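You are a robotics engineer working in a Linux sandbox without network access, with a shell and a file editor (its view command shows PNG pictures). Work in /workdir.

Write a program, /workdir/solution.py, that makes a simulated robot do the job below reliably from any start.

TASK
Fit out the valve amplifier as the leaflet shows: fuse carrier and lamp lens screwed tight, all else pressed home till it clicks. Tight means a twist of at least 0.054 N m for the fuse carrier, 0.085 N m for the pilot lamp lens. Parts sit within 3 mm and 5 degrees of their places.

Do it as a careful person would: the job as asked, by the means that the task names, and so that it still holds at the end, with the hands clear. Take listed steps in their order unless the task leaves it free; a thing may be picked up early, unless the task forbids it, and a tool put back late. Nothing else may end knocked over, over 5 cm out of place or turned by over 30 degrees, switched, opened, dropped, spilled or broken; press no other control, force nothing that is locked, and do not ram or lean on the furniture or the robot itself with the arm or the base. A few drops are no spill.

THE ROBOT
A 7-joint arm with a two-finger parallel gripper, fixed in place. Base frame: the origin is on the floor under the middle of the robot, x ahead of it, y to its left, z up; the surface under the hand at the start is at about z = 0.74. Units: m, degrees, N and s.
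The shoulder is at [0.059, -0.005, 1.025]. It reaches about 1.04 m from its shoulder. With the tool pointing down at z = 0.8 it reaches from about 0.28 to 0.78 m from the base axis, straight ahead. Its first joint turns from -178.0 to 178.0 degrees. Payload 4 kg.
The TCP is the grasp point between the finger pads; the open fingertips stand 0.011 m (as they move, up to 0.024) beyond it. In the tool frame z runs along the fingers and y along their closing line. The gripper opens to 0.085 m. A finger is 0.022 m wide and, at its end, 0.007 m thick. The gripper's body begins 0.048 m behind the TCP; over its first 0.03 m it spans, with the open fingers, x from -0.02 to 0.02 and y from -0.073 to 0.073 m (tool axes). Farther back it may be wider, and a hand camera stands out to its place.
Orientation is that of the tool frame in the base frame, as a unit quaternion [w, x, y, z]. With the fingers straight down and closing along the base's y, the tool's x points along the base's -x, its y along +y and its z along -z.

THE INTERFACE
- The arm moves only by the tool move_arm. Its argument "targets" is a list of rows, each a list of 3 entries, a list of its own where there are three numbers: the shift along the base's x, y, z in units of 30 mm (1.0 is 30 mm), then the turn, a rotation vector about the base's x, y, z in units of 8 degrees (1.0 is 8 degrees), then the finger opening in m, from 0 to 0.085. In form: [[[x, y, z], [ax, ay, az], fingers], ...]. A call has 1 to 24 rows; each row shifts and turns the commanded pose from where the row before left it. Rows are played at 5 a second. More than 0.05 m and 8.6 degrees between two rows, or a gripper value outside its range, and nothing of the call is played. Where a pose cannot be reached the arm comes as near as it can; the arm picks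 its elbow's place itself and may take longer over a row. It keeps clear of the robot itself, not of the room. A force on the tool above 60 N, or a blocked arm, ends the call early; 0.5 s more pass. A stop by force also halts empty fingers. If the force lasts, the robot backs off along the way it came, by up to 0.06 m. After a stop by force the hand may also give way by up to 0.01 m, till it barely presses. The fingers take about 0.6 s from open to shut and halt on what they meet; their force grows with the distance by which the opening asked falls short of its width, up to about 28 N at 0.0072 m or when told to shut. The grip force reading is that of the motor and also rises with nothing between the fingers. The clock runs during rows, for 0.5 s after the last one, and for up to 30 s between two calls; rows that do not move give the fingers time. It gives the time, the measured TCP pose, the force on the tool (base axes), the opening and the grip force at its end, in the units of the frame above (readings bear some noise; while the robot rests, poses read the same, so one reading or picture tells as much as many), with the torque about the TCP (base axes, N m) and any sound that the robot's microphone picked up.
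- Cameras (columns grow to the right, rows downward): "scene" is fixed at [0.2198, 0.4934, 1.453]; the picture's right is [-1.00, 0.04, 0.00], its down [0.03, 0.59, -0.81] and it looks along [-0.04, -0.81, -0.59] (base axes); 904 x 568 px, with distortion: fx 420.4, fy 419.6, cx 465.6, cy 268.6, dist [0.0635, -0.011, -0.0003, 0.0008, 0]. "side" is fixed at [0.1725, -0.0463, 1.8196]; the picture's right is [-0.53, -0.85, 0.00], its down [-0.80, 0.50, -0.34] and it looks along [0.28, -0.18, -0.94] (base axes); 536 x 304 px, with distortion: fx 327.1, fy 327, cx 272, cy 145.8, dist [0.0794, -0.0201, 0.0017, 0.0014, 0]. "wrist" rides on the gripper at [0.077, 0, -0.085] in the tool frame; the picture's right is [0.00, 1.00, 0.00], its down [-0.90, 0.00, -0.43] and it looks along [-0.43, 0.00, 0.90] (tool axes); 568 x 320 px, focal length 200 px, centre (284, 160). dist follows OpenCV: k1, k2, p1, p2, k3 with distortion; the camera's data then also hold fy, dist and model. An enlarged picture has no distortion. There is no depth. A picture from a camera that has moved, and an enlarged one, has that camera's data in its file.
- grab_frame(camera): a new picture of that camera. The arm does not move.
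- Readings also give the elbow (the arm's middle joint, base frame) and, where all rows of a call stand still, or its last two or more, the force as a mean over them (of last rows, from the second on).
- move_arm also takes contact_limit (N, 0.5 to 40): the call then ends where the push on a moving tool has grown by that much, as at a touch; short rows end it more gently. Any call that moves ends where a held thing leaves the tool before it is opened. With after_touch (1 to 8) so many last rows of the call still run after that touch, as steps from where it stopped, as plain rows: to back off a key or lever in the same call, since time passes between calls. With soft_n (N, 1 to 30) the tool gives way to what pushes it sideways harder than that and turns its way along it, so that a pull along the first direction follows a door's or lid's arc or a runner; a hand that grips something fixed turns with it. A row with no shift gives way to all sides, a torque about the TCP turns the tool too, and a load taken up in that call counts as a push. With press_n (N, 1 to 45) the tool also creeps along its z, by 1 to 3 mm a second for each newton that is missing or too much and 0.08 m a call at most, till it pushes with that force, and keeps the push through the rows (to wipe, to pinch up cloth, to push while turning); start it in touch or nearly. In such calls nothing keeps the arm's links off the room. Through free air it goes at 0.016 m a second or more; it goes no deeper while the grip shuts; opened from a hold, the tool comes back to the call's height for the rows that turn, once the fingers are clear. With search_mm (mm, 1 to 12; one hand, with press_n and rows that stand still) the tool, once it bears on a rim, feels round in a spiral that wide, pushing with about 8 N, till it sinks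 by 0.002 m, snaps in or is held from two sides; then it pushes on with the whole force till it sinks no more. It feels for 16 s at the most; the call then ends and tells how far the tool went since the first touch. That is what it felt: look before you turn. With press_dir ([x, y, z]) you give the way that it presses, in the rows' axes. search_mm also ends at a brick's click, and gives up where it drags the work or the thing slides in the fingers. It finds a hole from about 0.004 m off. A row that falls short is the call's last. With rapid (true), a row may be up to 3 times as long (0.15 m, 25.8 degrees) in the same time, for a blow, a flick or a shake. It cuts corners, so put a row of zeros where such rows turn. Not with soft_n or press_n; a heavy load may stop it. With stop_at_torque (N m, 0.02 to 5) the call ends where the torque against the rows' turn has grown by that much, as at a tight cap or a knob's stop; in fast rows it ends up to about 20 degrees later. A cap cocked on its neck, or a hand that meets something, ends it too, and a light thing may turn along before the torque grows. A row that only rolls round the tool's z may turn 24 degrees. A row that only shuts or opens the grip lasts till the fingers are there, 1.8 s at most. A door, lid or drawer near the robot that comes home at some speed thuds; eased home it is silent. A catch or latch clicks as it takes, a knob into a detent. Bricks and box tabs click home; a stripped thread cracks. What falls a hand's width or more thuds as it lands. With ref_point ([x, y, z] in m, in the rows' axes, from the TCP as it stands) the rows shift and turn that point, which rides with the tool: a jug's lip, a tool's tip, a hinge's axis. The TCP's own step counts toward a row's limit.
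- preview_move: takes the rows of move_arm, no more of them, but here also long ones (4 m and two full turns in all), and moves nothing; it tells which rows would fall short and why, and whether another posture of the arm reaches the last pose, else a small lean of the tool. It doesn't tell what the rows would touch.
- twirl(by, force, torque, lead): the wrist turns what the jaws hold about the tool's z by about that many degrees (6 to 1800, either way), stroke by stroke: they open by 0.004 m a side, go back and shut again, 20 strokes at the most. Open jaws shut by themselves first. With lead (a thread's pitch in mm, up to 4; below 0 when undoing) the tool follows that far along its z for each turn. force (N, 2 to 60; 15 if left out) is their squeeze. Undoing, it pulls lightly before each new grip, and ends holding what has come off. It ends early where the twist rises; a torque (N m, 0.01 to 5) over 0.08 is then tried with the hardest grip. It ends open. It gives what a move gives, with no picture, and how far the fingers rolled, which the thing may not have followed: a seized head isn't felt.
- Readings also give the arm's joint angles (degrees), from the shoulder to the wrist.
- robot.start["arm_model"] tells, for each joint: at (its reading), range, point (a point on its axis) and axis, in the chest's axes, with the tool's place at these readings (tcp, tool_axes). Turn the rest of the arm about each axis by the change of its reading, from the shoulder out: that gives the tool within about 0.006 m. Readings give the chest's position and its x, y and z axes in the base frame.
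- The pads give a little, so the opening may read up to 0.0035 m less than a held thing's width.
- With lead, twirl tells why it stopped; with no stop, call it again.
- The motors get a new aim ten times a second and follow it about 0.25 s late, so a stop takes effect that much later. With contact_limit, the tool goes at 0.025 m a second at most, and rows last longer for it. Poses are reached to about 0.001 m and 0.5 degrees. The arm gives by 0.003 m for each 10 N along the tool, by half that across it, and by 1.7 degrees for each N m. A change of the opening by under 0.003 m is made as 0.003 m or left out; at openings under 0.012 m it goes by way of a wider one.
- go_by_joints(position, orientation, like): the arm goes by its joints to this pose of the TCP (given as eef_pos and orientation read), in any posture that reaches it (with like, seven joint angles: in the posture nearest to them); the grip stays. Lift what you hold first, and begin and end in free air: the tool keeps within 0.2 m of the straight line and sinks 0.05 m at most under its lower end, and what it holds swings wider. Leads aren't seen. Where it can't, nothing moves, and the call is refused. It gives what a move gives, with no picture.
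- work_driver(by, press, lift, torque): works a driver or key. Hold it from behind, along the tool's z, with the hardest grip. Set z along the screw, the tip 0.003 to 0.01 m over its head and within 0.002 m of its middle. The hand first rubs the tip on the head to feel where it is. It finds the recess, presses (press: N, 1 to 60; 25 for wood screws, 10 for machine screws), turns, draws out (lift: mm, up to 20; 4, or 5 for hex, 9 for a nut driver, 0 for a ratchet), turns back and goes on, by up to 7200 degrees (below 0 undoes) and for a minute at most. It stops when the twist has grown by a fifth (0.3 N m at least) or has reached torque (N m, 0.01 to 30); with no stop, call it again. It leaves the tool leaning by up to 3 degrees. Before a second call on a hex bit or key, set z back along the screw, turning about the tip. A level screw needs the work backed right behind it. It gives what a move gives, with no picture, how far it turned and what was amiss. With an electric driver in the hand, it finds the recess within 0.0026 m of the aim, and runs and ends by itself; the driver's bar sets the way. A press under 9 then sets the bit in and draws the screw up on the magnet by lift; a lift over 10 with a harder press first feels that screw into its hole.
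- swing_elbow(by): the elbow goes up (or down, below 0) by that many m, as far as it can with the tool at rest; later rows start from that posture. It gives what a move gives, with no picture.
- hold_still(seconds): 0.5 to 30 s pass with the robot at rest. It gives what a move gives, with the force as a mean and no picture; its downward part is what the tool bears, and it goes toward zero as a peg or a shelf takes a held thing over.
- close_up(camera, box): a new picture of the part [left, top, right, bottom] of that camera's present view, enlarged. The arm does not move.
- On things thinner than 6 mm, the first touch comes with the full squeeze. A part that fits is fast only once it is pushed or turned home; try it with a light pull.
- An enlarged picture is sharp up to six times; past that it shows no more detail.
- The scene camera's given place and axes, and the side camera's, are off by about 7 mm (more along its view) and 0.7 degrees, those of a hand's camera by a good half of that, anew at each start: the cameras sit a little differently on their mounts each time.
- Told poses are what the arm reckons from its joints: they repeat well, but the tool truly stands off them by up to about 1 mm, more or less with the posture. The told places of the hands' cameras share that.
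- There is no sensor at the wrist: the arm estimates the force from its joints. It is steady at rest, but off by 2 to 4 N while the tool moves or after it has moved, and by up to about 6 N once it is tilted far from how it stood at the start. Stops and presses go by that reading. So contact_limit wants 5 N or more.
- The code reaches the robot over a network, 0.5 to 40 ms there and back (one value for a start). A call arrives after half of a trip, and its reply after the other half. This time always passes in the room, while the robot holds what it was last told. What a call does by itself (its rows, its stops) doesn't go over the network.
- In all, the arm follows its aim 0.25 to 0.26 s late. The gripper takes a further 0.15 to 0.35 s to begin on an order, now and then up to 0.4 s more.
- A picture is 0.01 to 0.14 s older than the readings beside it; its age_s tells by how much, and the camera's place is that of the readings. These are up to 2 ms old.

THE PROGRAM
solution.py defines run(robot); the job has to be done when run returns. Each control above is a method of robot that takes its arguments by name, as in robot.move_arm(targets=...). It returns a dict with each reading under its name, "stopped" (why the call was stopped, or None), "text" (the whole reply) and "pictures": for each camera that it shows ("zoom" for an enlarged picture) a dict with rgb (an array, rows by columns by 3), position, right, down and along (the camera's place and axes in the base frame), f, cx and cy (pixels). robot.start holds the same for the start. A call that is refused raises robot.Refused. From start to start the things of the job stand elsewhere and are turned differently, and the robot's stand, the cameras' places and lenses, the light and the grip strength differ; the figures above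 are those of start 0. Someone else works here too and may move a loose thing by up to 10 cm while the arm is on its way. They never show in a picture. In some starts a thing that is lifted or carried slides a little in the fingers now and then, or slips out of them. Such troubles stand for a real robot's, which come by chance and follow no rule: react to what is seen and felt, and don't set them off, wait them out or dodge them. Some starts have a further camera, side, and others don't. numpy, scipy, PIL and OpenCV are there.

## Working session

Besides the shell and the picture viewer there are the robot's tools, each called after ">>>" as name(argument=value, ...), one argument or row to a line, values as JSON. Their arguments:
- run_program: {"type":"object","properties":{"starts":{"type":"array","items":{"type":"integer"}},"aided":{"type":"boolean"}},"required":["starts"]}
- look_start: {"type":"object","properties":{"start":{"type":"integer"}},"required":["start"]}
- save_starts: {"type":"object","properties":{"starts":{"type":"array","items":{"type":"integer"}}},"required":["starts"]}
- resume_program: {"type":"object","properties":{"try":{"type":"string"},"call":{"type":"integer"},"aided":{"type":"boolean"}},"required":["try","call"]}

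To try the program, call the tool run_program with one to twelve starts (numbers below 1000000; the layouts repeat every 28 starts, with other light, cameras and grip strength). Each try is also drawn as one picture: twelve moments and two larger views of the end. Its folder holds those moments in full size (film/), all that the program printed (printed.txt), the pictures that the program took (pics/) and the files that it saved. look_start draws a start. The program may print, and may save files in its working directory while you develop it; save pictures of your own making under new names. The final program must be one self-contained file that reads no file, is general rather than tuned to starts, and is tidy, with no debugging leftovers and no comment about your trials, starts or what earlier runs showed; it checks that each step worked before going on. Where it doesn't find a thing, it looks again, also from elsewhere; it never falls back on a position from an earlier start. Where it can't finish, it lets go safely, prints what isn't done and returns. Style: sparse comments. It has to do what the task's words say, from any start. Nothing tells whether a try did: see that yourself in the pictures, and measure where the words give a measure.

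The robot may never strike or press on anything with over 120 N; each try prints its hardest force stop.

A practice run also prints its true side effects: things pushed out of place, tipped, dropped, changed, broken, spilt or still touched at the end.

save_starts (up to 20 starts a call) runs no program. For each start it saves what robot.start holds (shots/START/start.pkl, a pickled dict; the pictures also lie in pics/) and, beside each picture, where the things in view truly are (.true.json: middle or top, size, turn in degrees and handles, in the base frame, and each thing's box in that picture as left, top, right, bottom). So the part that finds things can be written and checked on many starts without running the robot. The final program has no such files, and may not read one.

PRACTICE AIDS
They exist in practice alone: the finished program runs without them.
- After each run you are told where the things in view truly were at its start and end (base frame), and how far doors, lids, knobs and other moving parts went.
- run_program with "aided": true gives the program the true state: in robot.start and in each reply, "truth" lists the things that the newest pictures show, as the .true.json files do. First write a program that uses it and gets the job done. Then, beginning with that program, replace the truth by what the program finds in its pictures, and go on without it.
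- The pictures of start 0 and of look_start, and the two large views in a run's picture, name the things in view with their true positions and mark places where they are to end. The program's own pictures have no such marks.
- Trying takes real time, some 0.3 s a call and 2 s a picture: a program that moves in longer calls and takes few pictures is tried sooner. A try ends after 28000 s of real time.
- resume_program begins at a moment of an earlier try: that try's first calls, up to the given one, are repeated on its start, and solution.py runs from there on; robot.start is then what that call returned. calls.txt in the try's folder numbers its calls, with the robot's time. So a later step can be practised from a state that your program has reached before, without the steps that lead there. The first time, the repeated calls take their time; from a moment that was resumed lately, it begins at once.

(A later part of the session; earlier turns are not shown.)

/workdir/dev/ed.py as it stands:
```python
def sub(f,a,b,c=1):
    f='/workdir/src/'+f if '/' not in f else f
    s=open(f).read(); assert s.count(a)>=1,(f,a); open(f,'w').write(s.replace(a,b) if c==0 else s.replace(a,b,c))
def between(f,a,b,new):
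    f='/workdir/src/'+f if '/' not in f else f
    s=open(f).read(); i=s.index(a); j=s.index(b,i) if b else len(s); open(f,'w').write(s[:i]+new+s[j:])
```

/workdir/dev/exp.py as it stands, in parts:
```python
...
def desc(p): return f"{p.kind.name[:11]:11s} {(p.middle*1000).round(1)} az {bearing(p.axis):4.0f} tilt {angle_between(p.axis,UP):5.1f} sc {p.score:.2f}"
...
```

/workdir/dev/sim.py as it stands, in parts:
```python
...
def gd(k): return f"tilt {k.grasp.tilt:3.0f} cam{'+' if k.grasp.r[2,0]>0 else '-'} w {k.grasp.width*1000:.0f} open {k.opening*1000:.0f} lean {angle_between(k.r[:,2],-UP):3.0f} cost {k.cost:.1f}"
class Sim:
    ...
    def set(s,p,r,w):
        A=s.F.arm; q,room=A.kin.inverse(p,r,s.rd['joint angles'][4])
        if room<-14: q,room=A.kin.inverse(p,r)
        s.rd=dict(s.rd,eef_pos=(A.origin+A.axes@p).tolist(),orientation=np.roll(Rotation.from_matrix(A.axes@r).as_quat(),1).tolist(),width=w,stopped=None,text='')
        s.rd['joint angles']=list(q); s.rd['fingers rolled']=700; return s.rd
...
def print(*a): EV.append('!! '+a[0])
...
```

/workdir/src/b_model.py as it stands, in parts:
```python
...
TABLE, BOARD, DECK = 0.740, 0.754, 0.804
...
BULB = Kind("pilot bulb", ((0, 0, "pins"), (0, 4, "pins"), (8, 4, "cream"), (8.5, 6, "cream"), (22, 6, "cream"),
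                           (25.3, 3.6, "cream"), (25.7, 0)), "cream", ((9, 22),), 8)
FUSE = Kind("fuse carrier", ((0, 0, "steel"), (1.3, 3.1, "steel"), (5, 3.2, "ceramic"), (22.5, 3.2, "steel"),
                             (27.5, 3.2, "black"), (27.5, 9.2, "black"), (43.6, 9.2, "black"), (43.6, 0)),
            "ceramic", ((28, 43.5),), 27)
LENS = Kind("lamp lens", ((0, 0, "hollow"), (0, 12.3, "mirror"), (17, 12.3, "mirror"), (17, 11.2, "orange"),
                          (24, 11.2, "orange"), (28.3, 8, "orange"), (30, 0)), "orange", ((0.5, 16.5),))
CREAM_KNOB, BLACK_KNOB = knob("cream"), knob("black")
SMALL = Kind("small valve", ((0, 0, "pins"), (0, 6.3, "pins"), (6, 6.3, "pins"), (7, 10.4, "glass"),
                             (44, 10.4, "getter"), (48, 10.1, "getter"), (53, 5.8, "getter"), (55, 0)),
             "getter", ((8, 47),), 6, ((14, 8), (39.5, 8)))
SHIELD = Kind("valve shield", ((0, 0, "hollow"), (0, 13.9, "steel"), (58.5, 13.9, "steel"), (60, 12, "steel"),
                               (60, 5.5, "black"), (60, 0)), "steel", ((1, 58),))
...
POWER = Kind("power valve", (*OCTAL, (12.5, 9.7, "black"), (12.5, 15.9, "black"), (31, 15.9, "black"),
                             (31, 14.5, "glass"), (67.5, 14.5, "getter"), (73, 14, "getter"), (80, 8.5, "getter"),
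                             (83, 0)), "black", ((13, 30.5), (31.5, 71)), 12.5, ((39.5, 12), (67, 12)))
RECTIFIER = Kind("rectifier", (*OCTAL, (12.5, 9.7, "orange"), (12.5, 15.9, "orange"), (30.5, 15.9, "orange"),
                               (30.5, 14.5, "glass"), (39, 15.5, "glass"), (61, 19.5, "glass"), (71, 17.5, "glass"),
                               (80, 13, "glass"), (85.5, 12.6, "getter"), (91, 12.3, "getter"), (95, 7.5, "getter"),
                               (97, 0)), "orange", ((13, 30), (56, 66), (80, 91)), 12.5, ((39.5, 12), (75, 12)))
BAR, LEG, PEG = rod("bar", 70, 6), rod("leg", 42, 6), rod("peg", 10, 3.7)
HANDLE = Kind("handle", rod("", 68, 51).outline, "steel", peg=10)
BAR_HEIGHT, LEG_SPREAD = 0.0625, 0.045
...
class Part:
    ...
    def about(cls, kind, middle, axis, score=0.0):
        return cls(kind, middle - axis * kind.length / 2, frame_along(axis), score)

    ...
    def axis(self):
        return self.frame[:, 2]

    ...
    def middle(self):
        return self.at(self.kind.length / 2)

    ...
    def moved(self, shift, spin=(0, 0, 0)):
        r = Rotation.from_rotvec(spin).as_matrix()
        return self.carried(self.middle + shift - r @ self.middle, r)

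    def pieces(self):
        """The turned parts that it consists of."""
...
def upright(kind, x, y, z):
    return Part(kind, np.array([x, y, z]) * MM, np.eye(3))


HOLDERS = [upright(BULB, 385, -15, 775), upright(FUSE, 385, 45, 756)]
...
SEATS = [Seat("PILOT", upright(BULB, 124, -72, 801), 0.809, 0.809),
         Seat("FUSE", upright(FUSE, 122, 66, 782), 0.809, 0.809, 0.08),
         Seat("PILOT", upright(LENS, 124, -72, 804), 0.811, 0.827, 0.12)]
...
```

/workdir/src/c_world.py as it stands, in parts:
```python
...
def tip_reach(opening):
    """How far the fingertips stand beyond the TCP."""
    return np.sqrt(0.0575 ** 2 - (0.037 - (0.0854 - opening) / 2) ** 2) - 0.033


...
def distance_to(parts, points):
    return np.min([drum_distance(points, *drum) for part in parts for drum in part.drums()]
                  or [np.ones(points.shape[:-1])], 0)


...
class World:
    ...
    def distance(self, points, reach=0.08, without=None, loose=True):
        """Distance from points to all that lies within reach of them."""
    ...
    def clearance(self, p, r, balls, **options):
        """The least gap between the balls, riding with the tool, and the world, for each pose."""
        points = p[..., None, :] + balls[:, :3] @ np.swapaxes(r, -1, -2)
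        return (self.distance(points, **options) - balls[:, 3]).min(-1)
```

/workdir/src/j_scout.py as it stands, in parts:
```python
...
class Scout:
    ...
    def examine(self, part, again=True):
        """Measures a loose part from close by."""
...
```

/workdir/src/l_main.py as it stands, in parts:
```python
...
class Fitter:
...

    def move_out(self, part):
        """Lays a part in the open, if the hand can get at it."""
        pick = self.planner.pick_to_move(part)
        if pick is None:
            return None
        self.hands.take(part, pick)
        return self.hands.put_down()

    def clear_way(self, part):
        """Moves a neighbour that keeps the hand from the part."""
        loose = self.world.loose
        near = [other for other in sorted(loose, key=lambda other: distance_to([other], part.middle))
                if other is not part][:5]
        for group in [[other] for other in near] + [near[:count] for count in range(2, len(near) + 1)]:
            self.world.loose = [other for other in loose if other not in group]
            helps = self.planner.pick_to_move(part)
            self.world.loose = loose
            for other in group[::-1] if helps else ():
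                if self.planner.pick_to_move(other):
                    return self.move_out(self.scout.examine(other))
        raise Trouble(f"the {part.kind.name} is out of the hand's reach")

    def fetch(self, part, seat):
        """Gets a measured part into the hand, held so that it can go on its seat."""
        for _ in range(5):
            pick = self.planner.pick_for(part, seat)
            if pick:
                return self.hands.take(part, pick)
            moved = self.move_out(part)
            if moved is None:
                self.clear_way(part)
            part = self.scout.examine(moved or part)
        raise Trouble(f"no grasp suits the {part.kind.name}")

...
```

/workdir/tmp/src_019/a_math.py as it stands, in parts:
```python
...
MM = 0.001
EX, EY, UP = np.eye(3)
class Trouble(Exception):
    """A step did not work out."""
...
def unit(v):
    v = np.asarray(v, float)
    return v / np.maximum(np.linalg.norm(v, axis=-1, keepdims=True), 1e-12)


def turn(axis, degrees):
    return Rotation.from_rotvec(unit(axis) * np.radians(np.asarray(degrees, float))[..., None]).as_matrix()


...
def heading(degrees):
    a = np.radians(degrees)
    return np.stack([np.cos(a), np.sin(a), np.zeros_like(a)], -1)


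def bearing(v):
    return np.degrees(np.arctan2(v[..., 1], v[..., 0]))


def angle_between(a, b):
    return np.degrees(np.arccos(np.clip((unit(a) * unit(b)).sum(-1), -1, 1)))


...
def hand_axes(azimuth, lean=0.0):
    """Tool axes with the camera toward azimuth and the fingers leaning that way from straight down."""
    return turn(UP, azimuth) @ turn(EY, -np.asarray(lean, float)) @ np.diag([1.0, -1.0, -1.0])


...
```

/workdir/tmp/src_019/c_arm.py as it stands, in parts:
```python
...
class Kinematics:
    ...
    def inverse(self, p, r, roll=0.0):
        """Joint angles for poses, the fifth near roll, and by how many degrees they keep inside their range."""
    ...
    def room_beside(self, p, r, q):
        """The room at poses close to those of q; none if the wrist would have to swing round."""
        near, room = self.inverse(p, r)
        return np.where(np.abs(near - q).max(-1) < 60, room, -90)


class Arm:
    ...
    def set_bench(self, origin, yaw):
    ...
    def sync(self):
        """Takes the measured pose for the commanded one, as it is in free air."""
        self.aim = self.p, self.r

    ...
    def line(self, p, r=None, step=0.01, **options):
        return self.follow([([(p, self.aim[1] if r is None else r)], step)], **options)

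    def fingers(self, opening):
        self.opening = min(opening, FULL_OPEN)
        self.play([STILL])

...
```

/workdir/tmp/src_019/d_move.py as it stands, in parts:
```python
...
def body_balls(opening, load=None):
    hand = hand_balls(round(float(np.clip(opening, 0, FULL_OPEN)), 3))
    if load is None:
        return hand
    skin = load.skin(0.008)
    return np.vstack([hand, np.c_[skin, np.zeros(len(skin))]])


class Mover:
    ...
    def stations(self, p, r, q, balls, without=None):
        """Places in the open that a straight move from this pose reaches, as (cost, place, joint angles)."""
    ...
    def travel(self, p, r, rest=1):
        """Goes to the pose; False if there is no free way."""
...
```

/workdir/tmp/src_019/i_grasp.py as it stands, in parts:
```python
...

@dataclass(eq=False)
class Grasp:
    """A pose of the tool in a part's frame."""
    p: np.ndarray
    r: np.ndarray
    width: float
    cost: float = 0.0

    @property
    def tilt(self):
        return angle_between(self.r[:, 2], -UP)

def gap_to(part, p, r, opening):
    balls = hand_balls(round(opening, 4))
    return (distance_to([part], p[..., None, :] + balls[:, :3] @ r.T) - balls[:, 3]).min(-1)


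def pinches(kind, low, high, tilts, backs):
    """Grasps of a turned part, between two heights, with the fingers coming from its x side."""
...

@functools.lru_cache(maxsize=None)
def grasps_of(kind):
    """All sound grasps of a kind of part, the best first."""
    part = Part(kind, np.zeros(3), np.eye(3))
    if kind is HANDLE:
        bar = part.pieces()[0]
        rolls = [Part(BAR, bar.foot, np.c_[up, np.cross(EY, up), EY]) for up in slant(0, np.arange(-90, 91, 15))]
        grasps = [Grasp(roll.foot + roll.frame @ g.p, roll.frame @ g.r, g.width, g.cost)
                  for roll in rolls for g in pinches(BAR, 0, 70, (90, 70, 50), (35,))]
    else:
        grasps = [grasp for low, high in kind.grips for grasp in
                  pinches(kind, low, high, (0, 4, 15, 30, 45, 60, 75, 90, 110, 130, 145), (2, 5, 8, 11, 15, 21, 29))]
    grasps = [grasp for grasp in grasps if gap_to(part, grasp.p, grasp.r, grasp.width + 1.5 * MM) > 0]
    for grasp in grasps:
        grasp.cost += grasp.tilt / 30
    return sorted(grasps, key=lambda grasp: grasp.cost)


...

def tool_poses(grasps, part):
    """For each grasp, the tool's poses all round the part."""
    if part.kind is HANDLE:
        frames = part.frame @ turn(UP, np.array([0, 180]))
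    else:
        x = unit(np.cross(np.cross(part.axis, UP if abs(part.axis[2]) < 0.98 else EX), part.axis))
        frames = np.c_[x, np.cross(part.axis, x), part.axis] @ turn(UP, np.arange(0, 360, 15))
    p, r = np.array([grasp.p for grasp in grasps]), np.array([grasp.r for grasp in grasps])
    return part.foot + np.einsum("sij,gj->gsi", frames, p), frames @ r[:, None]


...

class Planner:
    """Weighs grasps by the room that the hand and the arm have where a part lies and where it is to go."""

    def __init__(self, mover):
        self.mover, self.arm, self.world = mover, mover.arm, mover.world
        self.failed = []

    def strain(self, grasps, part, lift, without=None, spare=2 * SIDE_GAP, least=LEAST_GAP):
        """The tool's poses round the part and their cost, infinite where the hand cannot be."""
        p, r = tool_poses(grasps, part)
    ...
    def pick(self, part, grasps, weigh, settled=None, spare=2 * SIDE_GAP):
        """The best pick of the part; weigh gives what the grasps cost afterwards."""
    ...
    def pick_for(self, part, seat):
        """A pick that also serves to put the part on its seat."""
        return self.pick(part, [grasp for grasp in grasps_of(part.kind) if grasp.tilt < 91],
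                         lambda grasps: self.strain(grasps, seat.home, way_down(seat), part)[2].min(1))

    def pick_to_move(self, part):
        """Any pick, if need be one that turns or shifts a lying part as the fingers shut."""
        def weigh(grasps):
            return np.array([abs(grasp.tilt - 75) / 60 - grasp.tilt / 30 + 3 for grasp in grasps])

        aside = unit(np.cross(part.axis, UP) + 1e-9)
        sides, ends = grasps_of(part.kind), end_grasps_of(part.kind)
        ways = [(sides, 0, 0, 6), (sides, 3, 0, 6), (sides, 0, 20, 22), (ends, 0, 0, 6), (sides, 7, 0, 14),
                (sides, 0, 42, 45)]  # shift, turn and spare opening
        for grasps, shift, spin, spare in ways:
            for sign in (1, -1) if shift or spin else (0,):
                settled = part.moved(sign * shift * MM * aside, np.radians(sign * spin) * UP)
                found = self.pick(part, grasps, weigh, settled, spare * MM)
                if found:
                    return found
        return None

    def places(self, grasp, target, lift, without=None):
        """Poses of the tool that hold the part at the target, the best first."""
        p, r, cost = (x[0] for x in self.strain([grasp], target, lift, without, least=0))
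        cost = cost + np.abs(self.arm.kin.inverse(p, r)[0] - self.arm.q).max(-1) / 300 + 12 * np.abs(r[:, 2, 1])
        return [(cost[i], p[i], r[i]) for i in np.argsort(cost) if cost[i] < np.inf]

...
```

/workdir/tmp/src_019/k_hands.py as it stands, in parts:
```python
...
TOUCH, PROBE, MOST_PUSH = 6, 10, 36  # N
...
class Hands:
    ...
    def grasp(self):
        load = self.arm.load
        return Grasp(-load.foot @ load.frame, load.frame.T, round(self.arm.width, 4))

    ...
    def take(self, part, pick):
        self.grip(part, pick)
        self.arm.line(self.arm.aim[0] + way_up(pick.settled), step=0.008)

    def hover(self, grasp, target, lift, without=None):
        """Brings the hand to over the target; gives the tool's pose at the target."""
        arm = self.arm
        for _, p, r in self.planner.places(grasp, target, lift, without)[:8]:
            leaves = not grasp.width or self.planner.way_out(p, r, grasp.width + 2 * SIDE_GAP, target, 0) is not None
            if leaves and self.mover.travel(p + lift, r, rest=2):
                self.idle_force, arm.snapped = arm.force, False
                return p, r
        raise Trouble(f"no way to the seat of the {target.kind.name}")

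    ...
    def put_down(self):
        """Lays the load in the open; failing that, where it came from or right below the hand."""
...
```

```bash
cd /workdir && python3 - <<'E'
exec(open('dev/ed.py').read())
sub('i_grasp.py','''@functools.lru_cache(maxsize=None)
def grasps_of(kind):
    """All sound grasps of a kind of part, the best first."""
    part = Part(kind, np.zeros(3), np.eye(3))
    if kind is HANDLE:
        bar = part.pieces()[0]
''','''def sound(kind, grasps):
    """Those of the grasps in which only the pads touch the part, the best first."""
    part = Part(kind, np.zeros(3), np.eye(3))
    return sorted((replace(grasp, cost=grasp.cost + grasp.tilt / 30) for grasp in grasps
                   if gap_to(part, grasp.p, grasp.r, grasp.width + 1.5 * MM) > 0), key=lambda grasp: grasp.cost)


@functools.lru_cache(maxsize=None)
def grasps_of(kind):
    if kind is HANDLE:
        bar = Part.about(BAR, BAR_HEIGHT * UP, EY)
''')
between('i_grasp.py','    grasps = [grasp for grasp in grasps if gap_to(part, grasp.p','def tool_poses','''    return sound(kind, grasps)


@functools.lru_cache(maxsize=None)
def makeshift_grasps_of(kind):
    """Grasps that are good only to move a part: by a fuse's cartridge, or from end to end."""
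    grasps = sound(kind, pinches(kind, 3, 27, (45, 60, 75, 90, 110, 130), (8, 13, 16, 20))) if kind is FUSE else []
    if kind.length < 0.062:
        grasps += [Grasp(kind.length / 2 * UP + aside * MM * EY + (tip_reach(kind.length) - 0.005) * EX,
                         np.c_[-side * EY, side * UP, -EX], round(kind.length, 4), 5 + abs(aside) / 7)
                   for aside in (0, 3.5, -3.5, 7, -7) for side in (1, -1)]
    return grasps


''')
sub('i_grasp.py','''class Planner:
''','''@dataclass
class Shove:
    p: np.ndarray
    r: np.ndarray
    way: np.ndarray
    slack: float  # till the fingertips touch
    length: float


class Planner:
''')
between('i_grasp.py','    def pick_to_move(self, part):','    def places(','''    def pick_to_move(self, part, forced=False):
        """Any pick; a forced one turns or shifts a lying part as the fingers shut."""
        def weigh(grasps):
            return np.array([abs(grasp.tilt - 75) / 60 - grasp.tilt / 30 + 3 for grasp in grasps])

        aside = unit(np.cross(part.axis, UP) + 1e-9)
        sides = grasps_of(part.kind)
        ways = [(sides, 0, 0, 6), (sides, 3, 0, 6), (makeshift_grasps_of(part.kind), 0, 0, 6)]
        if forced:
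            ways = [(sides, 0, 20, 22), (sides, 7, 0, 14), (sides, 0, 42, 45)]  # shift, turn and spare opening
        for grasps, shift, spin, spare in ways:
            for sign in (1, -1) if shift or spin else (0,):
                settled = part.moved(sign * shift * MM * aside, np.radians(sign * spin) * UP)
                found = self.pick(part, grasps, weigh, settled, spare * MM)
                if found:
                    return found
        return None

    def lanes(self, part, way, lengths):
        """Poses of the shut hand behind the part, its gap to it, and the cost of pushing it so far."""
        skin, balls = part.skin(), body_balls(0)
        grid = np.meshgrid(np.arange(0, 360, 90), (0, 12, -12, 25, -25, 40, -40), (0, 15, -15, 30, -30))
        spin, roll, pitch = (g.ravel() for g in grid)
        r = turn(way, roll) @ turn(np.cross(UP, way), pitch) @ hand_axes(bearing(way) + spin)
        rear = part.middle if abs(part.axis[2]) > 0.9 else part.at(part.kind.length * (part.axis @ way < 0))
        rear = rear - way * (((rear - skin) @ way).max() + 0.018)
        height = skin[:, 2].min() + 0.004 - (r[:, 2] @ balls[:, :3].T - balls[:, 3]).min(1)
        p = rear + r[..., 2] * ((height - rear[2]) / r[:, 2, 2])[:, None]
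        slack = (distance_to([part], p[:, None] + balls[:, :3] @ np.swapaxes(r, 1, 2)) - balls[:, 3]).min(1)
        p, r, slack, lean = (x[(slack > 0.003) & (slack < 0.012)] for x in (p, r, slack, np.hypot(roll, pitch)))
        q, cost, costs = self.arm.kin.inverse(p, r)[0], lean / 40, []
        for length in lengths:
            free = cost < np.inf
            at = p[free] + (length + slack[free, None] * (length > 0)) * way
            gap = self.world.clearance(at, r[free], balls, reach=0.06, without=part)
            fits = (gap > 2 * MM) & (self.arm.kin.room_beside(at, r[free], q[free]) > 0)
            cost[free] = np.where(fits, np.maximum(cost[free], lean[free] / 40 + 2 - gap.clip(0, 0.004) / 0.002), np.inf)
            costs.append(cost.copy())
        return p, r, slack, np.array(costs)

    def shove(self, part):
        """The shortest push with the shut fingertips that slides the part to where it can be picked."""
        ways, lengths, skin = heading(np.arange(0, 360, 45)), np.arange(0, 0.141, 0.01), part.skin()
        if abs(part.axis[2]) < 0.9:
            along = unit(part.axis * [1, 1, 0])
            ways = [way for way in (*ways[::2], along, -along) if abs(way @ along) > 0.9]
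        options = []
        for way in ways:
            rubs = self.world.distance(skin + lengths[:, None, None] * way, without=part).min(1)
            ground = self.world.distance(np.r_[part.middle[:2], skin[:, 2].min()] + lengths[:, None] * way, loose=False)
            count = np.argmin(np.r_[(rubs > min(rubs[0], 0) - 0.003) & (ground < ground[0] + 0.003), False])
            p, r, slack, costs = self.lanes(part, way, lengths[:count])
            for k in range(2, count):
                if not np.isfinite(costs[k]).any():
                    break
                picks = self.strain(grasps_of(part.kind), part.moved(lengths[k - 1] * way), 0.008 * UP, part)[2]
                if (picks < 2).sum() >= 3:
                    options += [(cost + lengths[k] / 0.03, Shove(p[i], r[i], way, slack[i], lengths[k]))
                                for i, cost in enumerate(costs[k]) if cost < np.inf]
                    break
        for _, shove in sorted(options, key=lambda option: option[0])[:20]:
            ends = shove.p, shove.p + shove.length * shove.way
            if not any(np.allclose(shove.r, other.r) for other in self.failed) and all(
                    self.mover.stations(p, shove.r, self.arm.kin.inverse(p, shove.r)[0], body_balls(0), without)
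                    for p, without in zip(ends, (None, part))):
                return shove
        return None

    def way_to_move(self, part):
        return self.pick_to_move(part) or self.shove(part) or self.pick_to_move(part, forced=True)

''')
E
cat > dev/t40.py <<'E'
"""coverage of awkward places"""
import sys; ARG=sys.argv[1:]; sys.argv=sys.argv[:1]
__name__='x'; exec(open('/workdir/dev/sim.py').read()); from builtins import print
def setup(m):
    R=Sim(m); F=R.F=Fitter(R); R.laying=False; o,yaw,F.eyes.mount=pickle.load(open(f'/workdir/dev/cal{m}.pkl','rb')); F.arm.set_bench(o,yaw); W=F.world
    F.arm.reading=R.set(np.array([0,-0.2,1.0]),hand_axes(90),0.085); F.arm.sync(); W.unseen=[]; return F
def state(F,kind):
    W=F.world; i=next(i for i,s in enumerate(SEATS) if s.home.kind is kind)
    W.fitted=[s.home for s in SEATS[:i]]; W.loose=[h for h in HOLDERS if h.kind is HANDLE]
    if i<14: W.loose+=[upright(RECTIFIER,-324,6,755.5)]
    if i<8: W.loose+=[upright(SMALL,x,-64,762) for x in(-258,-324,-390)]
    return SEATS[i]
def show(x):
    if x is None: return 'NONE'
    if isinstance(x,Shove): return f'shove way {x.way.round(2)} len {x.length*1000:.0f} slack {x.slack*1000:.0f} z {x.r[:,2].round(2)} x {x.r[:,0].round(2)} p {(x.p*1000).round()}'
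    return 'pick '+gd(x)
if not ARG:
  for m in (0,2,12):
    F=setup(m); W=F.world
    for kind,mid,az in ((FUSE,(222.3,98.4,763.2),15),(FUSE,(221,92,763.2),5),(RECTIFIER,(-207.6,5,772),-90),(POWER,(-212,-3,769.5),90),(POWER,(-208.7,-27,769.5),-90),(POWER,(-197,-27,769.5),90),(POWER,(-205,-27,769.5),100),(SHIELD,(-205,-27,768),90),(SMALL,(-205,-27,764.5),90)):
        state(F,kind); P=Part.about(kind,np.array(mid)*MM,heading(az)); W.loose.append(P); t=time.time()
        print(m,kind.name,mid,show(F.planner.way_to_move(P)),round(time.time()-t,1),flush=True)
E
python3 dev/t40.py
```

```text
0 fuse carrier (222.3, 98.4, 763.2) pick tilt  90 cam+ w 6 open 22 lean   0 cost 4.4 0.3
0 fuse carrier (221, 92, 763.2) pick tilt  90 cam+ w 6 open 22 lean   0 cost 4.2 0.2
0 rectifier (-207.6, 5, 772) shove way [0. 1. 0.] len 90 slack 4 z [ 0.  0. -1.] x [-1.  0.  0.] p [-208.  -62.  781.] 1.9
0 power valve (-212, -3, 769.5) shove way [0. 1. 0.] len 40 slack 4 z [ 0.  0. -1.] x [-1.  0.  0.] p [-212.  -62.  782.] 1.6
0 power valve (-208.7, -27, 769.5) shove way [-0. -1.  0.] len 70 slack 4 z [ 0.  0. -1.] x [-1.  0.  0.] p [-209.   32.  782.] 2.8
0 power valve (-197, -27, 769.5) shove way [-0. -1.  0.] len 70 slack 4 z [ 0.41  0.26 -0.88] x [ 0.11 -0.97 -0.23] p [-204.   28.  784.] 2.4
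0 power valve (-205, -27, 769.5) shove way [-0. -1.  0.] len 80 slack 5 z [ 0.2   0.26 -0.94] x [ 0.05 -0.97 -0.25] p [-215.   29.  785.] 1.7
0 valve shield (-205, -27, 768) pick tilt  90 cam- w 60 open 76 lean   0 cost 5.3 0.3
0 small valve (-205, -27, 764.5) pick tilt  90 cam- w 55 open 71 lean   0 cost 5.3 0.3
2 fuse carrier (222.3, 98.4, 763.2) pick tilt  90 cam+ w 6 open 17 lean  15 cost 5.7 0.2
2 fuse carrier (221, 92, 763.2) pick tilt  90 cam+ w 6 open 17 lean  15 cost 5.0 0.2
2 rectifier (-207.6, 5, 772) shove way [0. 1. 0.] len 90 slack 4 z [ 0.    0.26 -0.97] x [-1.  0.  0.] p [-208.  -64.  782.] 1.5
2 power valve (-212, -3, 769.5) shove way [0. 1. 0.] len 40 slack 4 z [ 0.  0. -1.] x [-1.  0.  0.] p [-212.  -62.  782.] 1.4
2 power valve (-208.7, -27, 769.5) shove way [-0. -1.  0.] len 70 slack 6 z [ 0.2   0.26 -0.94] x [ 0.05 -0.97 -0.25] p [-212.   28.  785.] 2.7
2 power valve (-197, -27, 769.5) shove way [-0. -1.  0.] len 70 slack 4 z [ 0.41  0.26 -0.88] x [ 0.11 -0.97 -0.23] p [-204.   28.  784.] 2.0
2 power valve (-205, -27, 769.5) shove way [-0. -1.  0.] len 80 slack 5 z [ 0.2   0.26 -0.94] x [ 0.05 -0.97 -0.25] p [-215.   29.  785.] 2.0
2 valve shield (-205, -27, 768) pick tilt  90 cam- w 60 open 76 lean   0 cost 5.3 0.2
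2 small valve (-205, -27, 764.5) pick tilt  90 cam- w 55 open 71 lean   0 cost 5.3 0.2
12 fuse carrier (222.3, 98.4, 763.2) pick tilt  90 cam+ w 6 open 17 lean  15 cost 5.7 0.3
12 fuse carrier (221, 92, 763.2) pick tilt  90 cam+ w 6 open 17 lean  15 cost 5.0 0.2
12 rectifier (-207.6, 5, 772) shove way [0. 1. 0.] len 90 slack 4 z [ 0.  0. -1.] x [-1.  0.  0.] p [-208.  -62.  781.] 1.9
12 power valve (-212, -3, 769.5) shove way [0. 1. 0.] len 40 slack 4 z [ 0.  0. -1.] x [-1.  0.  0.] p [-212.  -62.  782.] 1.5
12 power valve (-208.7, -27, 769.5) shove way [-0. -1.  0.] len 70 slack 4 z [ 0.  0. -1.] x [-1.  0.  0.] p [-209.   32.  782.] 2.8
12 power valve (-197, -27, 769.5) shove way [-0. -1.  0.] len 70 slack 4 z [ 0.21 -0.   -0.98] x [ 0.98 -0.    0.21] p [-200.   32.  784.] 2.3
12 power valve (-205, -27, 769.5) shove way [-0. -1.  0.] len 80 slack 5 z [ 0.  0. -1.] x [-1.  0.  0.] p [-212.   33.  782.] 1.9
12 valve shield (-205, -27, 768) pick tilt  90 cam- w 60 open 76 lean   0 cost 5.3 0.3
12 small valve (-205, -27, 764.5) pick tilt  90 cam- w 55 open 71 lean   0 cost 5.3 0.2
```

```bash
cd /workdir && python3 - <<'E'
exec(open('dev/ed.py').read())
sub('k_hands.py','''    def hover(self, grasp''','''    def shove(self, part, shove):
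        """Slides a part along the ground; gives it as it should lie then."""
        arm, name = self.arm, part.kind.name
        arm.fingers(0)
        self.planner.failed.append(shove)
        if not self.mover.travel(shove.p + 0.03 * UP, shove.r, rest=2):
            raise Trouble(f"no way to the {name}")
        arm.line(shove.p, shove.r, step=0.006, contact_limit=TOUCH, rest=0)
        if np.linalg.norm(arm.p - shove.p) < 0.003:
            arm.line(shove.p + (shove.slack + shove.length) * shove.way, shove.r, step=0.004, contact_limit=8)
        slid = max((arm.p - shove.p) @ shove.way - shove.slack, 0)
        arm.line(shove.p + slid * shove.way + (arm.p[2] - shove.p[2]) * UP, shove.r)
        moved = self.world.loose[self.world.loose.index(part)] = part.moved(slid * shove.way)
        if slid < shove.length / 2:
            raise Trouble(f"the {name} does not slide")
        self.planner.failed.pop()
        return moved

    def hover(self, grasp''')
between('l_main.py','    def move_out(self','    def fetch(','''    def move_out(self, part):
        """Lays a part in the open, or slides it that way, if the hand can get at it."""
        way = self.planner.way_to_move(part)
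        if way is None:
            return None
        if isinstance(way, Shove):
            return self.hands.shove(part, way)
        self.hands.take(part, way)
        return self.hands.put_down()

    def clear_way(self, part):
        """Moves a neighbour that keeps the hand from the part."""
        loose = self.world.loose
        near = [other for other in sorted(loose, key=lambda other: distance_to([other], part.middle))
                if other is not part][:5]
        for group in [[other] for other in near] + [near[:count] for count in range(2, len(near) + 1)]:
            self.world.loose = [other for other in loose if other not in group]
            helps = self.planner.way_to_move(part)
            self.world.loose = loose
            for other in group[::-1] if helps else ():
                if self.planner.way_to_move(other):
                    return self.move_out(self.scout.examine(other))
        raise Trouble(f"the {part.kind.name} is out of the hand's reach")

''')
E
cat >> dev/t40.py <<'E'
else:
    ch=np.random.default_rng(int(ARG[0])); FS=[setup(m) for m in (0,2,12,6)]
    REG={FUSE:(185,500,-160,170),BULB:(300,480,-130,100),LENS:(150,400,-260,-30),BLACK_KNOB:(-50,400,-260,-30),SMALL:(-480,-180,-180,40),SHIELD:(-480,-120,-260,-10),POWER:(-520,-170,-130,150),RECTIFIER:(-520,-170,-130,150)}
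    for kind,(x0,x1,y0,y1) in REG.items():
        C={}
        for n in range(int(ARG[1])):
            F=FS[n%4]; W=F.world; seat=state(F,kind)
            while 1:
                ax=UP if not kind.peg and ch.random()<0.3 else heading(ch.uniform(0,360) if ch.random()<0.6 else ch.integers(4)*90+ch.normal()*4)
                b=Part.about(kind,np.array([ch.uniform(x0,x1),ch.uniform(y0,y1),0])*MM,ax,0.3)
                z=BOARD if abs(b.middle[0])<0.428 and abs(b.middle[1])<0.154 else TABLE
                b=b.moved((z-b.skin()[:,2].min())*UP)
                sk=b.skin(); up=sk[sk[:,2]>z+0.003]
                if W.distance(sk).min()>-0.0005 and (W.distance(up)<np.minimum(up[:,2]-z-0.0005,0.02)).any(): break
            W.loose.append(b)
            if F.planner.pick_for(b,seat): k='direct'
            else:
                x=F.planner.way_to_move(b)
                k='none' if x is None else 'shove' if isinstance(x,Shove) else 'forced' if angle_between(x.settled.axis,b.axis)>5 or np.linalg.norm(x.settled.middle-b.middle)>0.005 else 'move'
                if k=='none':
                    L=W.loose; W.loose=[b]; k='clear' if F.planner.way_to_move(b) else 'none'; W.loose=L
                    if k=='none': print('   ',n%4,desc(b),flush=True)
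            C[k]=C.get(k,0)+1
        print(kind.name,C,flush=True)
E
export OMP_NUM_THREADS=1 OPENBLAS_NUM_THREADS=1; (timeout 560 python3 dev/t40.py 1 40 > tmp/c1.txt 2>&1 &) ; timeout 560 python3 dev/t40.py 2 40 > tmp/c2.txt 2>&1; sleep 5; cat tmp/c1.txt tmp/c2.txt
```

```text
    1 fuse carrie [413.5  55.8 763.1] az  -90 tilt  90.0 sc 0.30
    2 fuse carrie [246.8 168.7 749.2] az -164 tilt  90.0 sc 0.30
    3 fuse carrie [408.5  78.7 763.2] az -180 tilt  90.0 sc 0.30
fuse carrier {'move': 27, 'none': 3, 'direct': 2, 'forced': 2, 'clear': 3, 'shove': 3}
    3 pilot bulb  [369.5  73.7 760. ] az   -6 tilt  90.0 sc 0.30
    2 pilot bulb  [442.3  89.9 746. ] az    5 tilt  90.0 sc 0.30
    3 pilot bulb  [448.9  18.  746. ] az -180 tilt  90.0 sc 0.30
    1 pilot bulb  [422.9   7.  760. ] az  180 tilt  90.0 sc 0.30
    2 pilot bulb  [419.    4.6 760. ] az  178 tilt  90.0 sc 0.30
    1 pilot bulb  [336.8  88.1 760. ] az  172 tilt  90.0 sc 0.30
    3 pilot bulb  [343.3  45.6 760. ] az    5 tilt  90.0 sc 0.30
    3 pilot bulb  [353.6  59.8 760. ] az  121 tilt  90.0 sc 0.30
    1 pilot bulb  [418.6  35.1 760. ] az -174 tilt  90.0 sc 0.30
    2 pilot bulb  [345.2  84.5 760. ] az  172 tilt  90.0 sc 0.30
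    3 pilot bulb  [418.4  24.3 760. ] az -120 tilt  90.0 sc 0.30
    1 pilot bulb  [335.5  94.2 760. ] az  176 tilt  90.0 sc 0.30
    0 pilot bulb  [437.   43.7 746. ] az  116 tilt  90.0 sc 0.30
    1 pilot bulb  [351.6   4.  759.9] az  136 tilt  90.0 sc 0.30
pilot bulb {'move': 13, 'shove': 8, 'clear': 3, 'none': 14, 'forced': 2}
lamp lens {'direct': 28, 'move': 12}
    1 black knob  [ 251.9 -172.6  751.9] az   94 tilt  90.0 sc 0.30
    0 black knob  [ 190.9 -169.6  751.6] az   79 tilt  90.0 sc 0.30
    3 black knob  [ 150.6 -174.1  752. ] az   60 tilt  90.0 sc 0.30
black knob {'direct': 28, 'shove': 1, 'none': 3, 'move': 8}
    0 small valve [-446.6  -96.6  750.4] az   66 tilt  90.0 sc 0.30
small valve {'move': 14, 'forced': 1, 'direct': 23, 'shove': 1, 'none': 1}
valve shield {'direct': 39, 'move': 1}
    1 power valve [-193.3  126.6  769.8] az   -1 tilt  90.0 sc 0.30
    3 power valve [-182.8  130.5  769.8] az   -3 tilt  90.0 sc 0.30
power valve {'move': 12, 'none': 2, 'direct': 24, 'shove': 2}
rectifier {'move': 25, 'direct': 15}
    1 fuse carrie [199.2  56.9 763. ] az -106 tilt  90.0 sc 0.30
    3 fuse carrie [440.7  49.5 749.2] az  -72 tilt  90.0 sc 0.30
    1 fuse carrie [454.4  57.1 749.1] az  162 tilt  90.0 sc 0.30
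    2 fuse carrie [324.2 165.4 749.2] az  178 tilt  90.0 sc 0.30
    3 fuse carrie [221.9  55.7 763. ] az  -96 tilt  90.0 sc 0.30
fuse carrier {'direct': 4, 'move': 24, 'shove': 4, 'none': 5, 'forced': 2, 'clear': 1}
    1 pilot bulb  [440.1   4.2 746. ] az   64 tilt  90.0 sc 0.30
    0 pilot bulb  [340.2  89.1 760. ] az -180 tilt  90.0 sc 0.30
    3 pilot bulb  [323.2  88.6 760. ] az -180 tilt  90.0 sc 0.30
    1 pilot bulb  [339.4  13.8 759.8] az   40 tilt  90.0 sc 0.30
    1 pilot bulb  [438.8  95.5 746. ] az  102 tilt  90.0 sc 0.30
    2 pilot bulb  [339.7  72.3 760. ] az   -3 tilt  90.0 sc 0.30
    3 pilot bulb  [354.   36.8 760. ] az   -1 tilt  90.0 sc 0.30
    1 pilot bulb  [440.   15.9 745.8] az   77 tilt  90.0 sc 0.30
    1 pilot bulb  [409.2 -32.9 760. ] az   96 tilt  90.0 sc 0.30
    2 pilot bulb  [424.   22.1 760. ] az    3 tilt  90.0 sc 0.30
    3 pilot bulb  [448.8 -14.6 746. ] az   23 tilt  90.0 sc 0.30
    0 pilot bulb  [440.1  29.  746. ] az -126 tilt  90.0 sc 0.30
    1 pilot bulb  [436.5 -51.9 746. ] az  -84 tilt  90.0 sc 0.30
    2 pilot bulb  [325.   99.5 760. ] az   93 tilt  90.0 sc 0.30
    3 pilot bulb  [440.1  54.1 745.9] az  132 tilt  90.0 sc 0.30
    0 pilot bulb  [433.7  25.4 745.9] az  -89 tilt  90.0 sc 0.30
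    2 pilot bulb  [415.8   4.1 759.9] az  168 tilt  90.0 sc 0.30
    3 pilot bulb  [434.1  43.2 746. ] az  -85 tilt  90.0 sc 0.30
pilot bulb {'move': 13, 'none': 18, 'forced': 4, 'shove': 5}
lamp lens {'direct': 31, 'move': 8, 'shove': 1}
    3 black knob  [ 385.6 -164.9  751.9] az   94 tilt  90.0 sc 0.30
    3 black knob  [293.5 -59.3 765.9] az   89 tilt  90.0 sc 0.30
    0 black knob  [  79.5 -172.   751.8] az   86 tilt  90.0 sc 0.30
    0 black knob  [350.  -32.  765.9] az  -14 tilt  90.0 sc 0.30
    3 black knob  [  29.6 -171.7  752. ] az   98 tilt  90.0 sc 0.30
    3 black knob  [319.7 -55.6 765.9] az   94 tilt  90.0 sc 0.30
    0 black knob  [  72.9 -119.3  765.9] az   70 tilt  90.0 sc 0.30
    3 black knob  [  76.2 -119.5  765.9] az   90 tilt  90.0 sc 0.30
black knob {'direct': 25, 'move': 7, 'none': 8}
    3 small valve [-448.8   25.   750.1] az   80 tilt  90.0 sc 0.30
small valve {'move': 17, 'direct': 20, 'none': 1, 'shove': 1, 'clear': 1}
valve shield {'direct': 36, 'move': 4}
    0 power valve [-172.9  124.5  769.8] az    0 tilt  90.0 sc 0.30
power valve {'none': 1, 'direct': 27, 'move': 11, 'forced': 1}
rectifier {'move': 18, 'direct': 22}
```

```bash
cd /workdir && wc -l src/*.py solution.py && ls dev runs | head -120 && cat dev/cfg.json
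```

```text
    78 src/a_math.py
   202 src/b_model.py
   167 src/c_arm.py
    99 src/c_world.py
   129 src/d_eyes.py
    97 src/d_move.py
   150 src/e_calib.py
    90 src/f_colour.py
   244 src/g_fit.py
   198 src/h_survey.py
   305 src/i_grasp.py
   129 src/j_scout.py
   225 src/k_hands.py
   136 src/l_main.py
  2168 solution.py
  4417 total
dev:
L
S
__pycache__
ba0.py
build.py
cal0.pkl
cal1.pkl
cal10.pkl
cal12.pkl
cal13.pkl
cal2.pkl
cal4.pkl
cal6.pkl
cal8.pkl
cal9.pkl
cfg.json
cmp.py
ed.py
exp.py
hooks.py
hooks_base.py
lib0.py
load.py
main.py
meas.py
meas2.py
mon.sh
mont.py
off.py
sim.py
stub.sh
t1.py
t10.py
t11.py
t12.py
t13.py
t14.py
t15.py
t16.py
t17.py
t18.py
t19.py
t2.py
t20.py
t21.py
t22.py
t23.py
t24.py
t25.py
t26.py
t27.py
t28.py
t29.py
t3.py
t30.py
t31.py
t32.py
t33.py
t4.py
t40.py
t5.py
t6.py
t7.py
t8.py
t9.py
t_cal.py
t_cov.py
t_ik.py
t_lay.py
tile.py

runs:
002_start1
003_start0
004_start0
005_start0
006_start0
007_start0
008_start0
009_start0
010_start0
011_start0
012_start0
012_start9
013_start1
013_start10
013_start12
013_start13
013_start2
013_start4
013_start6
013_start8
014_start10
014_start12
014_start2
014_start8
014_start9
015_start10
016_start0
016_start2
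016_start6
016_start8
017_start0
017_start11
017_start12
017_start13
017_start3
017_start4
017_start5
017_start6
017_start7
017_start8
018_start1
018_start10
018_start2
018_start28
018_start31
018_start32
018_start33
{"cached":0,"limit":4500,"same":4}
```

```bash
cd /workdir && cat src/k_hands.py
```

```text
# ---------------------------------------------------------------- handling a part

TOUCH, PROBE, MOST_PUSH = 6, 10, 36  # N
STIFFNESS = 1.5 / MM


def squared(load):
    """A part in the tool frame, as the shutting fingers centre it."""
    across = load.frame[:, 1] if load.kind is HANDLE else load.axis
    endwise = abs(across[1]) > 0.7
    load = load.moved(np.zeros(3), np.cross(across, unit(across * (EY if endwise else 1 - EY))))
    if load.kind is HANDLE:
        return load.moved(-load.at(BAR_HEIGHT)[1] * EY)
    y = EX if endwise else EY
    return replace(load, frame=np.c_[np.cross(y, load.axis), y, load.axis]).moved(-load.middle[1] * EY)


class Hands:
    """Takes parts up, puts them down, presses and screws them."""

    def __init__(self, scout, planner):
        self.scout, self.planner = scout, planner
        self.arm, self.world, self.mover = planner.arm, planner.world, planner.mover
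        self.idle_force = np.zeros(3)
        self.source = None

    @property
    def held(self):
        return self.arm.load.carried(self.arm.p, self.arm.r)

    @property
    def grasp(self):
        load = self.arm.load
        return Grasp(-load.foot @ load.frame, load.frame.T, round(self.arm.width, 4))

    def grip(self, part, pick):
        arm, name = self.arm, part.kind.name
        arm.fingers(pick.opening)
        self.planner.failed.append(pick)
        if not self.mover.travel(pick.start, pick.r, rest=2):
            raise Trouble(f"no way to the {name}")
        self.scout.confirm(part)
        arm.line(pick.p, pick.r, step=0.008, contact_limit=8, rest=0)
        if np.linalg.norm(arm.p - pick.p) > 0.003:
            arm.line(pick.start)
            raise Trouble(f"something is in the way of the {name}")
        arm.fingers(0)
        if abs(arm.width - pick.grasp.width) > 0.0035:
            arm.fingers(pick.opening)
            arm.line(pick.start)
            raise Lost(f"the fingers missed the {name}")
        self.planner.failed.pop()
        self.world.loose.remove(part)
        self.source, arm.load = pick, squared(pick.settled.seen_from(arm.p, arm.r))

    def take(self, part, pick):
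        self.grip(part, pick)
        self.arm.line(self.arm.aim[0] + way_up(pick.settled), step=0.008)

    def shove(self, part, shove):
        """Slides a part along the ground; gives it as it should lie then."""
        arm, name = self.arm, part.kind.name
        arm.fingers(0)
        self.planner.failed.append(shove)
        if not self.mover.travel(shove.p + 0.03 * UP, shove.r, rest=2):
            raise Trouble(f"no way to the {name}")
        arm.line(shove.p, shove.r, step=0.006, contact_limit=TOUCH, rest=0)
        if np.linalg.norm(arm.p - shove.p) < 0.003:
            arm.line(shove.p + (shove.slack + shove.length) * shove.way, shove.r, step=0.004, contact_limit=8)
        slid = max((arm.p - shove.p) @ shove.way - shove.slack, 0)
        arm.line(shove.p + slid * shove.way + (arm.p[2] - shove.p[2]) * UP, shove.r)
        moved = self.world.loose[self.world.loose.index(part)] = part.moved(slid * shove.way)
        if slid < shove.length / 2:
            raise Trouble(f"the {name} does not slide")
        self.planner.failed.pop()
        return moved

    def hover(self, grasp, target, lift, without=None):
        """Brings the hand to over the target; gives the tool's pose at the target."""
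        arm = self.arm
        for _, p, r in self.planner.places(grasp, target, lift, without)[:8]:
            leaves = not grasp.width or self.planner.way_out(p, r, grasp.width + 2 * SIDE_GAP, target, 0) is not None
            if leaves and self.mover.travel(p + lift, r, rest=2):
                self.idle_force, arm.snapped = arm.force, False
                return p, r
        raise Trouble(f"no way to the seat of the {target.kind.name}")

    def ease(self):
        """Takes the push off."""
        self.arm.line(self.arm.p + 0.5 * MM * UP, self.arm.r)

    def let_go(self):
        """Opens and draws back; gives the part as it was left."""
        arm, part = self.arm, self.held
        self.ease()
        arm.load = None
        for spare, least in ((0.014, LEAST_GAP), (0.009, LEAST_GAP), (2 * SIDE_GAP, LEAST_GAP), (2 * SIDE_GAP, -MM)):
            opening = min(arm.width + spare, FULL_OPEN)
            away = self.planner.way_out(arm.p, arm.r, opening, part, least)
            if away is not None:
                break
        self.world.loose.append(part)
        arm.fingers(opening)
        arm.play([STILL] * 2)
        arm.line(arm.p - 0.04 * arm.r[:, 2] if away is None else away, step=0.012)
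        return part

    def lower(self, p, r):
        """Lets the load down at this pose of the tool, if there is a way to it."""
        if not self.mover.travel(p + 0.018 * UP, r):
            return None
        self.arm.line(p - 0.008 * UP, r, step=0.004, contact_limit=TOUCH)
        return self.let_fall()

    def let_fall(self):
        """Lets go of a part that touches the ground; a slanting one then comes to lie."""
        part = self.let_go()
        slope = np.arcsin(part.axis[2].clip(-1, 1))
        if 0.15 < abs(slope) < 1.1:
            skin = part.skin()
            pivot = skin[skin[:, 2].argmin()]
            r = turn(np.cross(UP, part.axis), np.degrees(slope))
            part = part.carried(pivot - r @ pivot, r)
            part = self.world.loose[-1] = part.moved((max(pivot[2], TABLE) - part.skin()[:, 2].min()) * UP)
        return part

    def put_down(self):
        """Lays the load in the open; failing that, where it came from or right below the hand."""
        arm = self.arm
        for p, r in [*self.planner.lay_downs(self.grasp)[:12], (self.source.p, self.source.r)]:
            part = self.lower(p, r)
            if part:
                return part
        arm.line(arm.p + (TABLE - 0.005 - self.held.skin()[:, 2].min()) * UP, step=0.004, contact_limit=TOUCH)
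        return self.let_fall()

    def push(self, p, most):
        """Pushes down step by step till it clicks, the force is that much or the tool is well past the point.

        The arm yields sideways as it pushes; each step takes that back, so that it stays over the point.
        """
        arm = self.arm
        for _ in range(45):
            force = arm.force - self.idle_force
            if arm.snapped or arm.p[2] < p[2] - 0.003 or force[2] > most:
                break
            drift = (arm.p - p - force / STIFFNESS) * [1, 1, 0] * (force[2] > 2)
            arm.play([(-0.5 * drift.clip(-0.003, 0.003) - 2 * MM * UP, np.zeros(3)), STILL])

    def feel_round(self):
        """Feels round on a rim for the hole; tells whether the load seems to have found it."""
        arm, before = self.arm, self.arm.p[2]
        self.ease()
        ended = arm.play([STILL] * 4, press_n=PROBE, press_dir=(-UP).tolist(), search_mm=6)
        if not ended:  # only a stop brings the commanded pose back to the measured one
            arm.play([(-0.005 * UP, np.zeros(3))] * 6, contact_limit=TOUCH)
        return "bears again" in (ended or "") or arm.p[2] < before - 2.6 * MM

    def insert(self, seat):
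        """Sets the load into its seat and, unless it is to be screwed, presses it home."""
        arm = self.arm
        p, r = self.hover(self.grasp, seat.home, way_down(seat))
        mouth = p[2] + 0.6 * (seat.rim - seat.home.foot[2]) + 1.3 * MM
        arm.line(p - MM * UP, r, step=0.005, contact_limit=TOUCH, rest=0)
        touched, planned = arm.p[2], p
        self.push(p, PROBE)
        entered = arm.p[2] < max(touched - MM, mouth)
        for searched in (False, True):
            if entered and not seat.torque:
                self.push(p, MOST_PUSH)
            if arm.snapped:
                return arm.learn(planned)
            if arm.p[2] < (mouth if seat.torque else p[2] + 0.003):
                return
            if not searched:
                entered = self.feel_round()
                if seat.home.kind.length < 0.05:
                    p = np.r_[arm.p[:2], p[2]]
        self.ease()
        arm.line(np.r_[arm.p[:2], max(p[2], arm.p[2] - 0.005)] + way_down(seat), step=0.008)
        raise Trouble("it does not find its way in")

    def press_on(self, part, seat):
        """Presses a part that stands in its seat home with the shut fingertips."""
        arm, kind = self.arm, seat.home.kind
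        arm.line(arm.p + 0.02 * UP)
        arm.fingers(0)
        top = BAR_HEIGHT + BAR.radius if kind is HANDLE else kind.length
        tip = Grasp(top * UP - tip_reach(0) * hand_axes(0, 4)[:, 2], hand_axes(0, 4), 0)
        p, r = self.hover(tip, seat.home, (part.foot[2] - seat.home.foot[2] + 0.02) * UP, part)
        arm.line(p, r, step=0.005, contact_limit=TOUCH, rest=0)
        self.push(p, MOST_PUSH)
        home = arm.snapped or abs(arm.p[2] - p[2]) < 1.2 * MM
        self.ease()
        arm.line(p + 0.03 * UP, r)
        if not home:
            raise Trouble("it does not click home")

    def regrip(self, part):
        """Takes a part that stands in its seat from straight above."""
        upright = [grasp for grasp in grasps_of(part.kind) if grasp.tilt < 6]
        pick = self.planner.pick(part, upright, lambda grasps: np.zeros(len(grasps)))
        if pick is None:
            raise Trouble("no room to turn it")
        self.grip(part, pick)
        self.idle_force = self.arm.force

    def screw(self, seat):
        """Turns the load home till the wrist feels the torque."""
        arm, rolled = self.arm, 0
        self.push(arm.p - 2 * MM * UP, 4)
        for _ in range(3):
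            reply = arm.call("twirl", by=900, force=25, torque=seat.torque, lead=1.0)
            arm.opening = arm.width
            rolled += abs(reply["fingers rolled"])
            if "rose to the torque" in reply["text"]:
                break
        else:
            raise Trouble("it does not get tight")
        if rolled < 500 and self.held.foot[2] > seat.home.foot[2] + 1.5 * MM:
            arm.call("twirl", by=-rolled - 120, force=25, lead=-1.0)
            arm.fingers(0)
            raise Trouble("it sticks on its thread")
```

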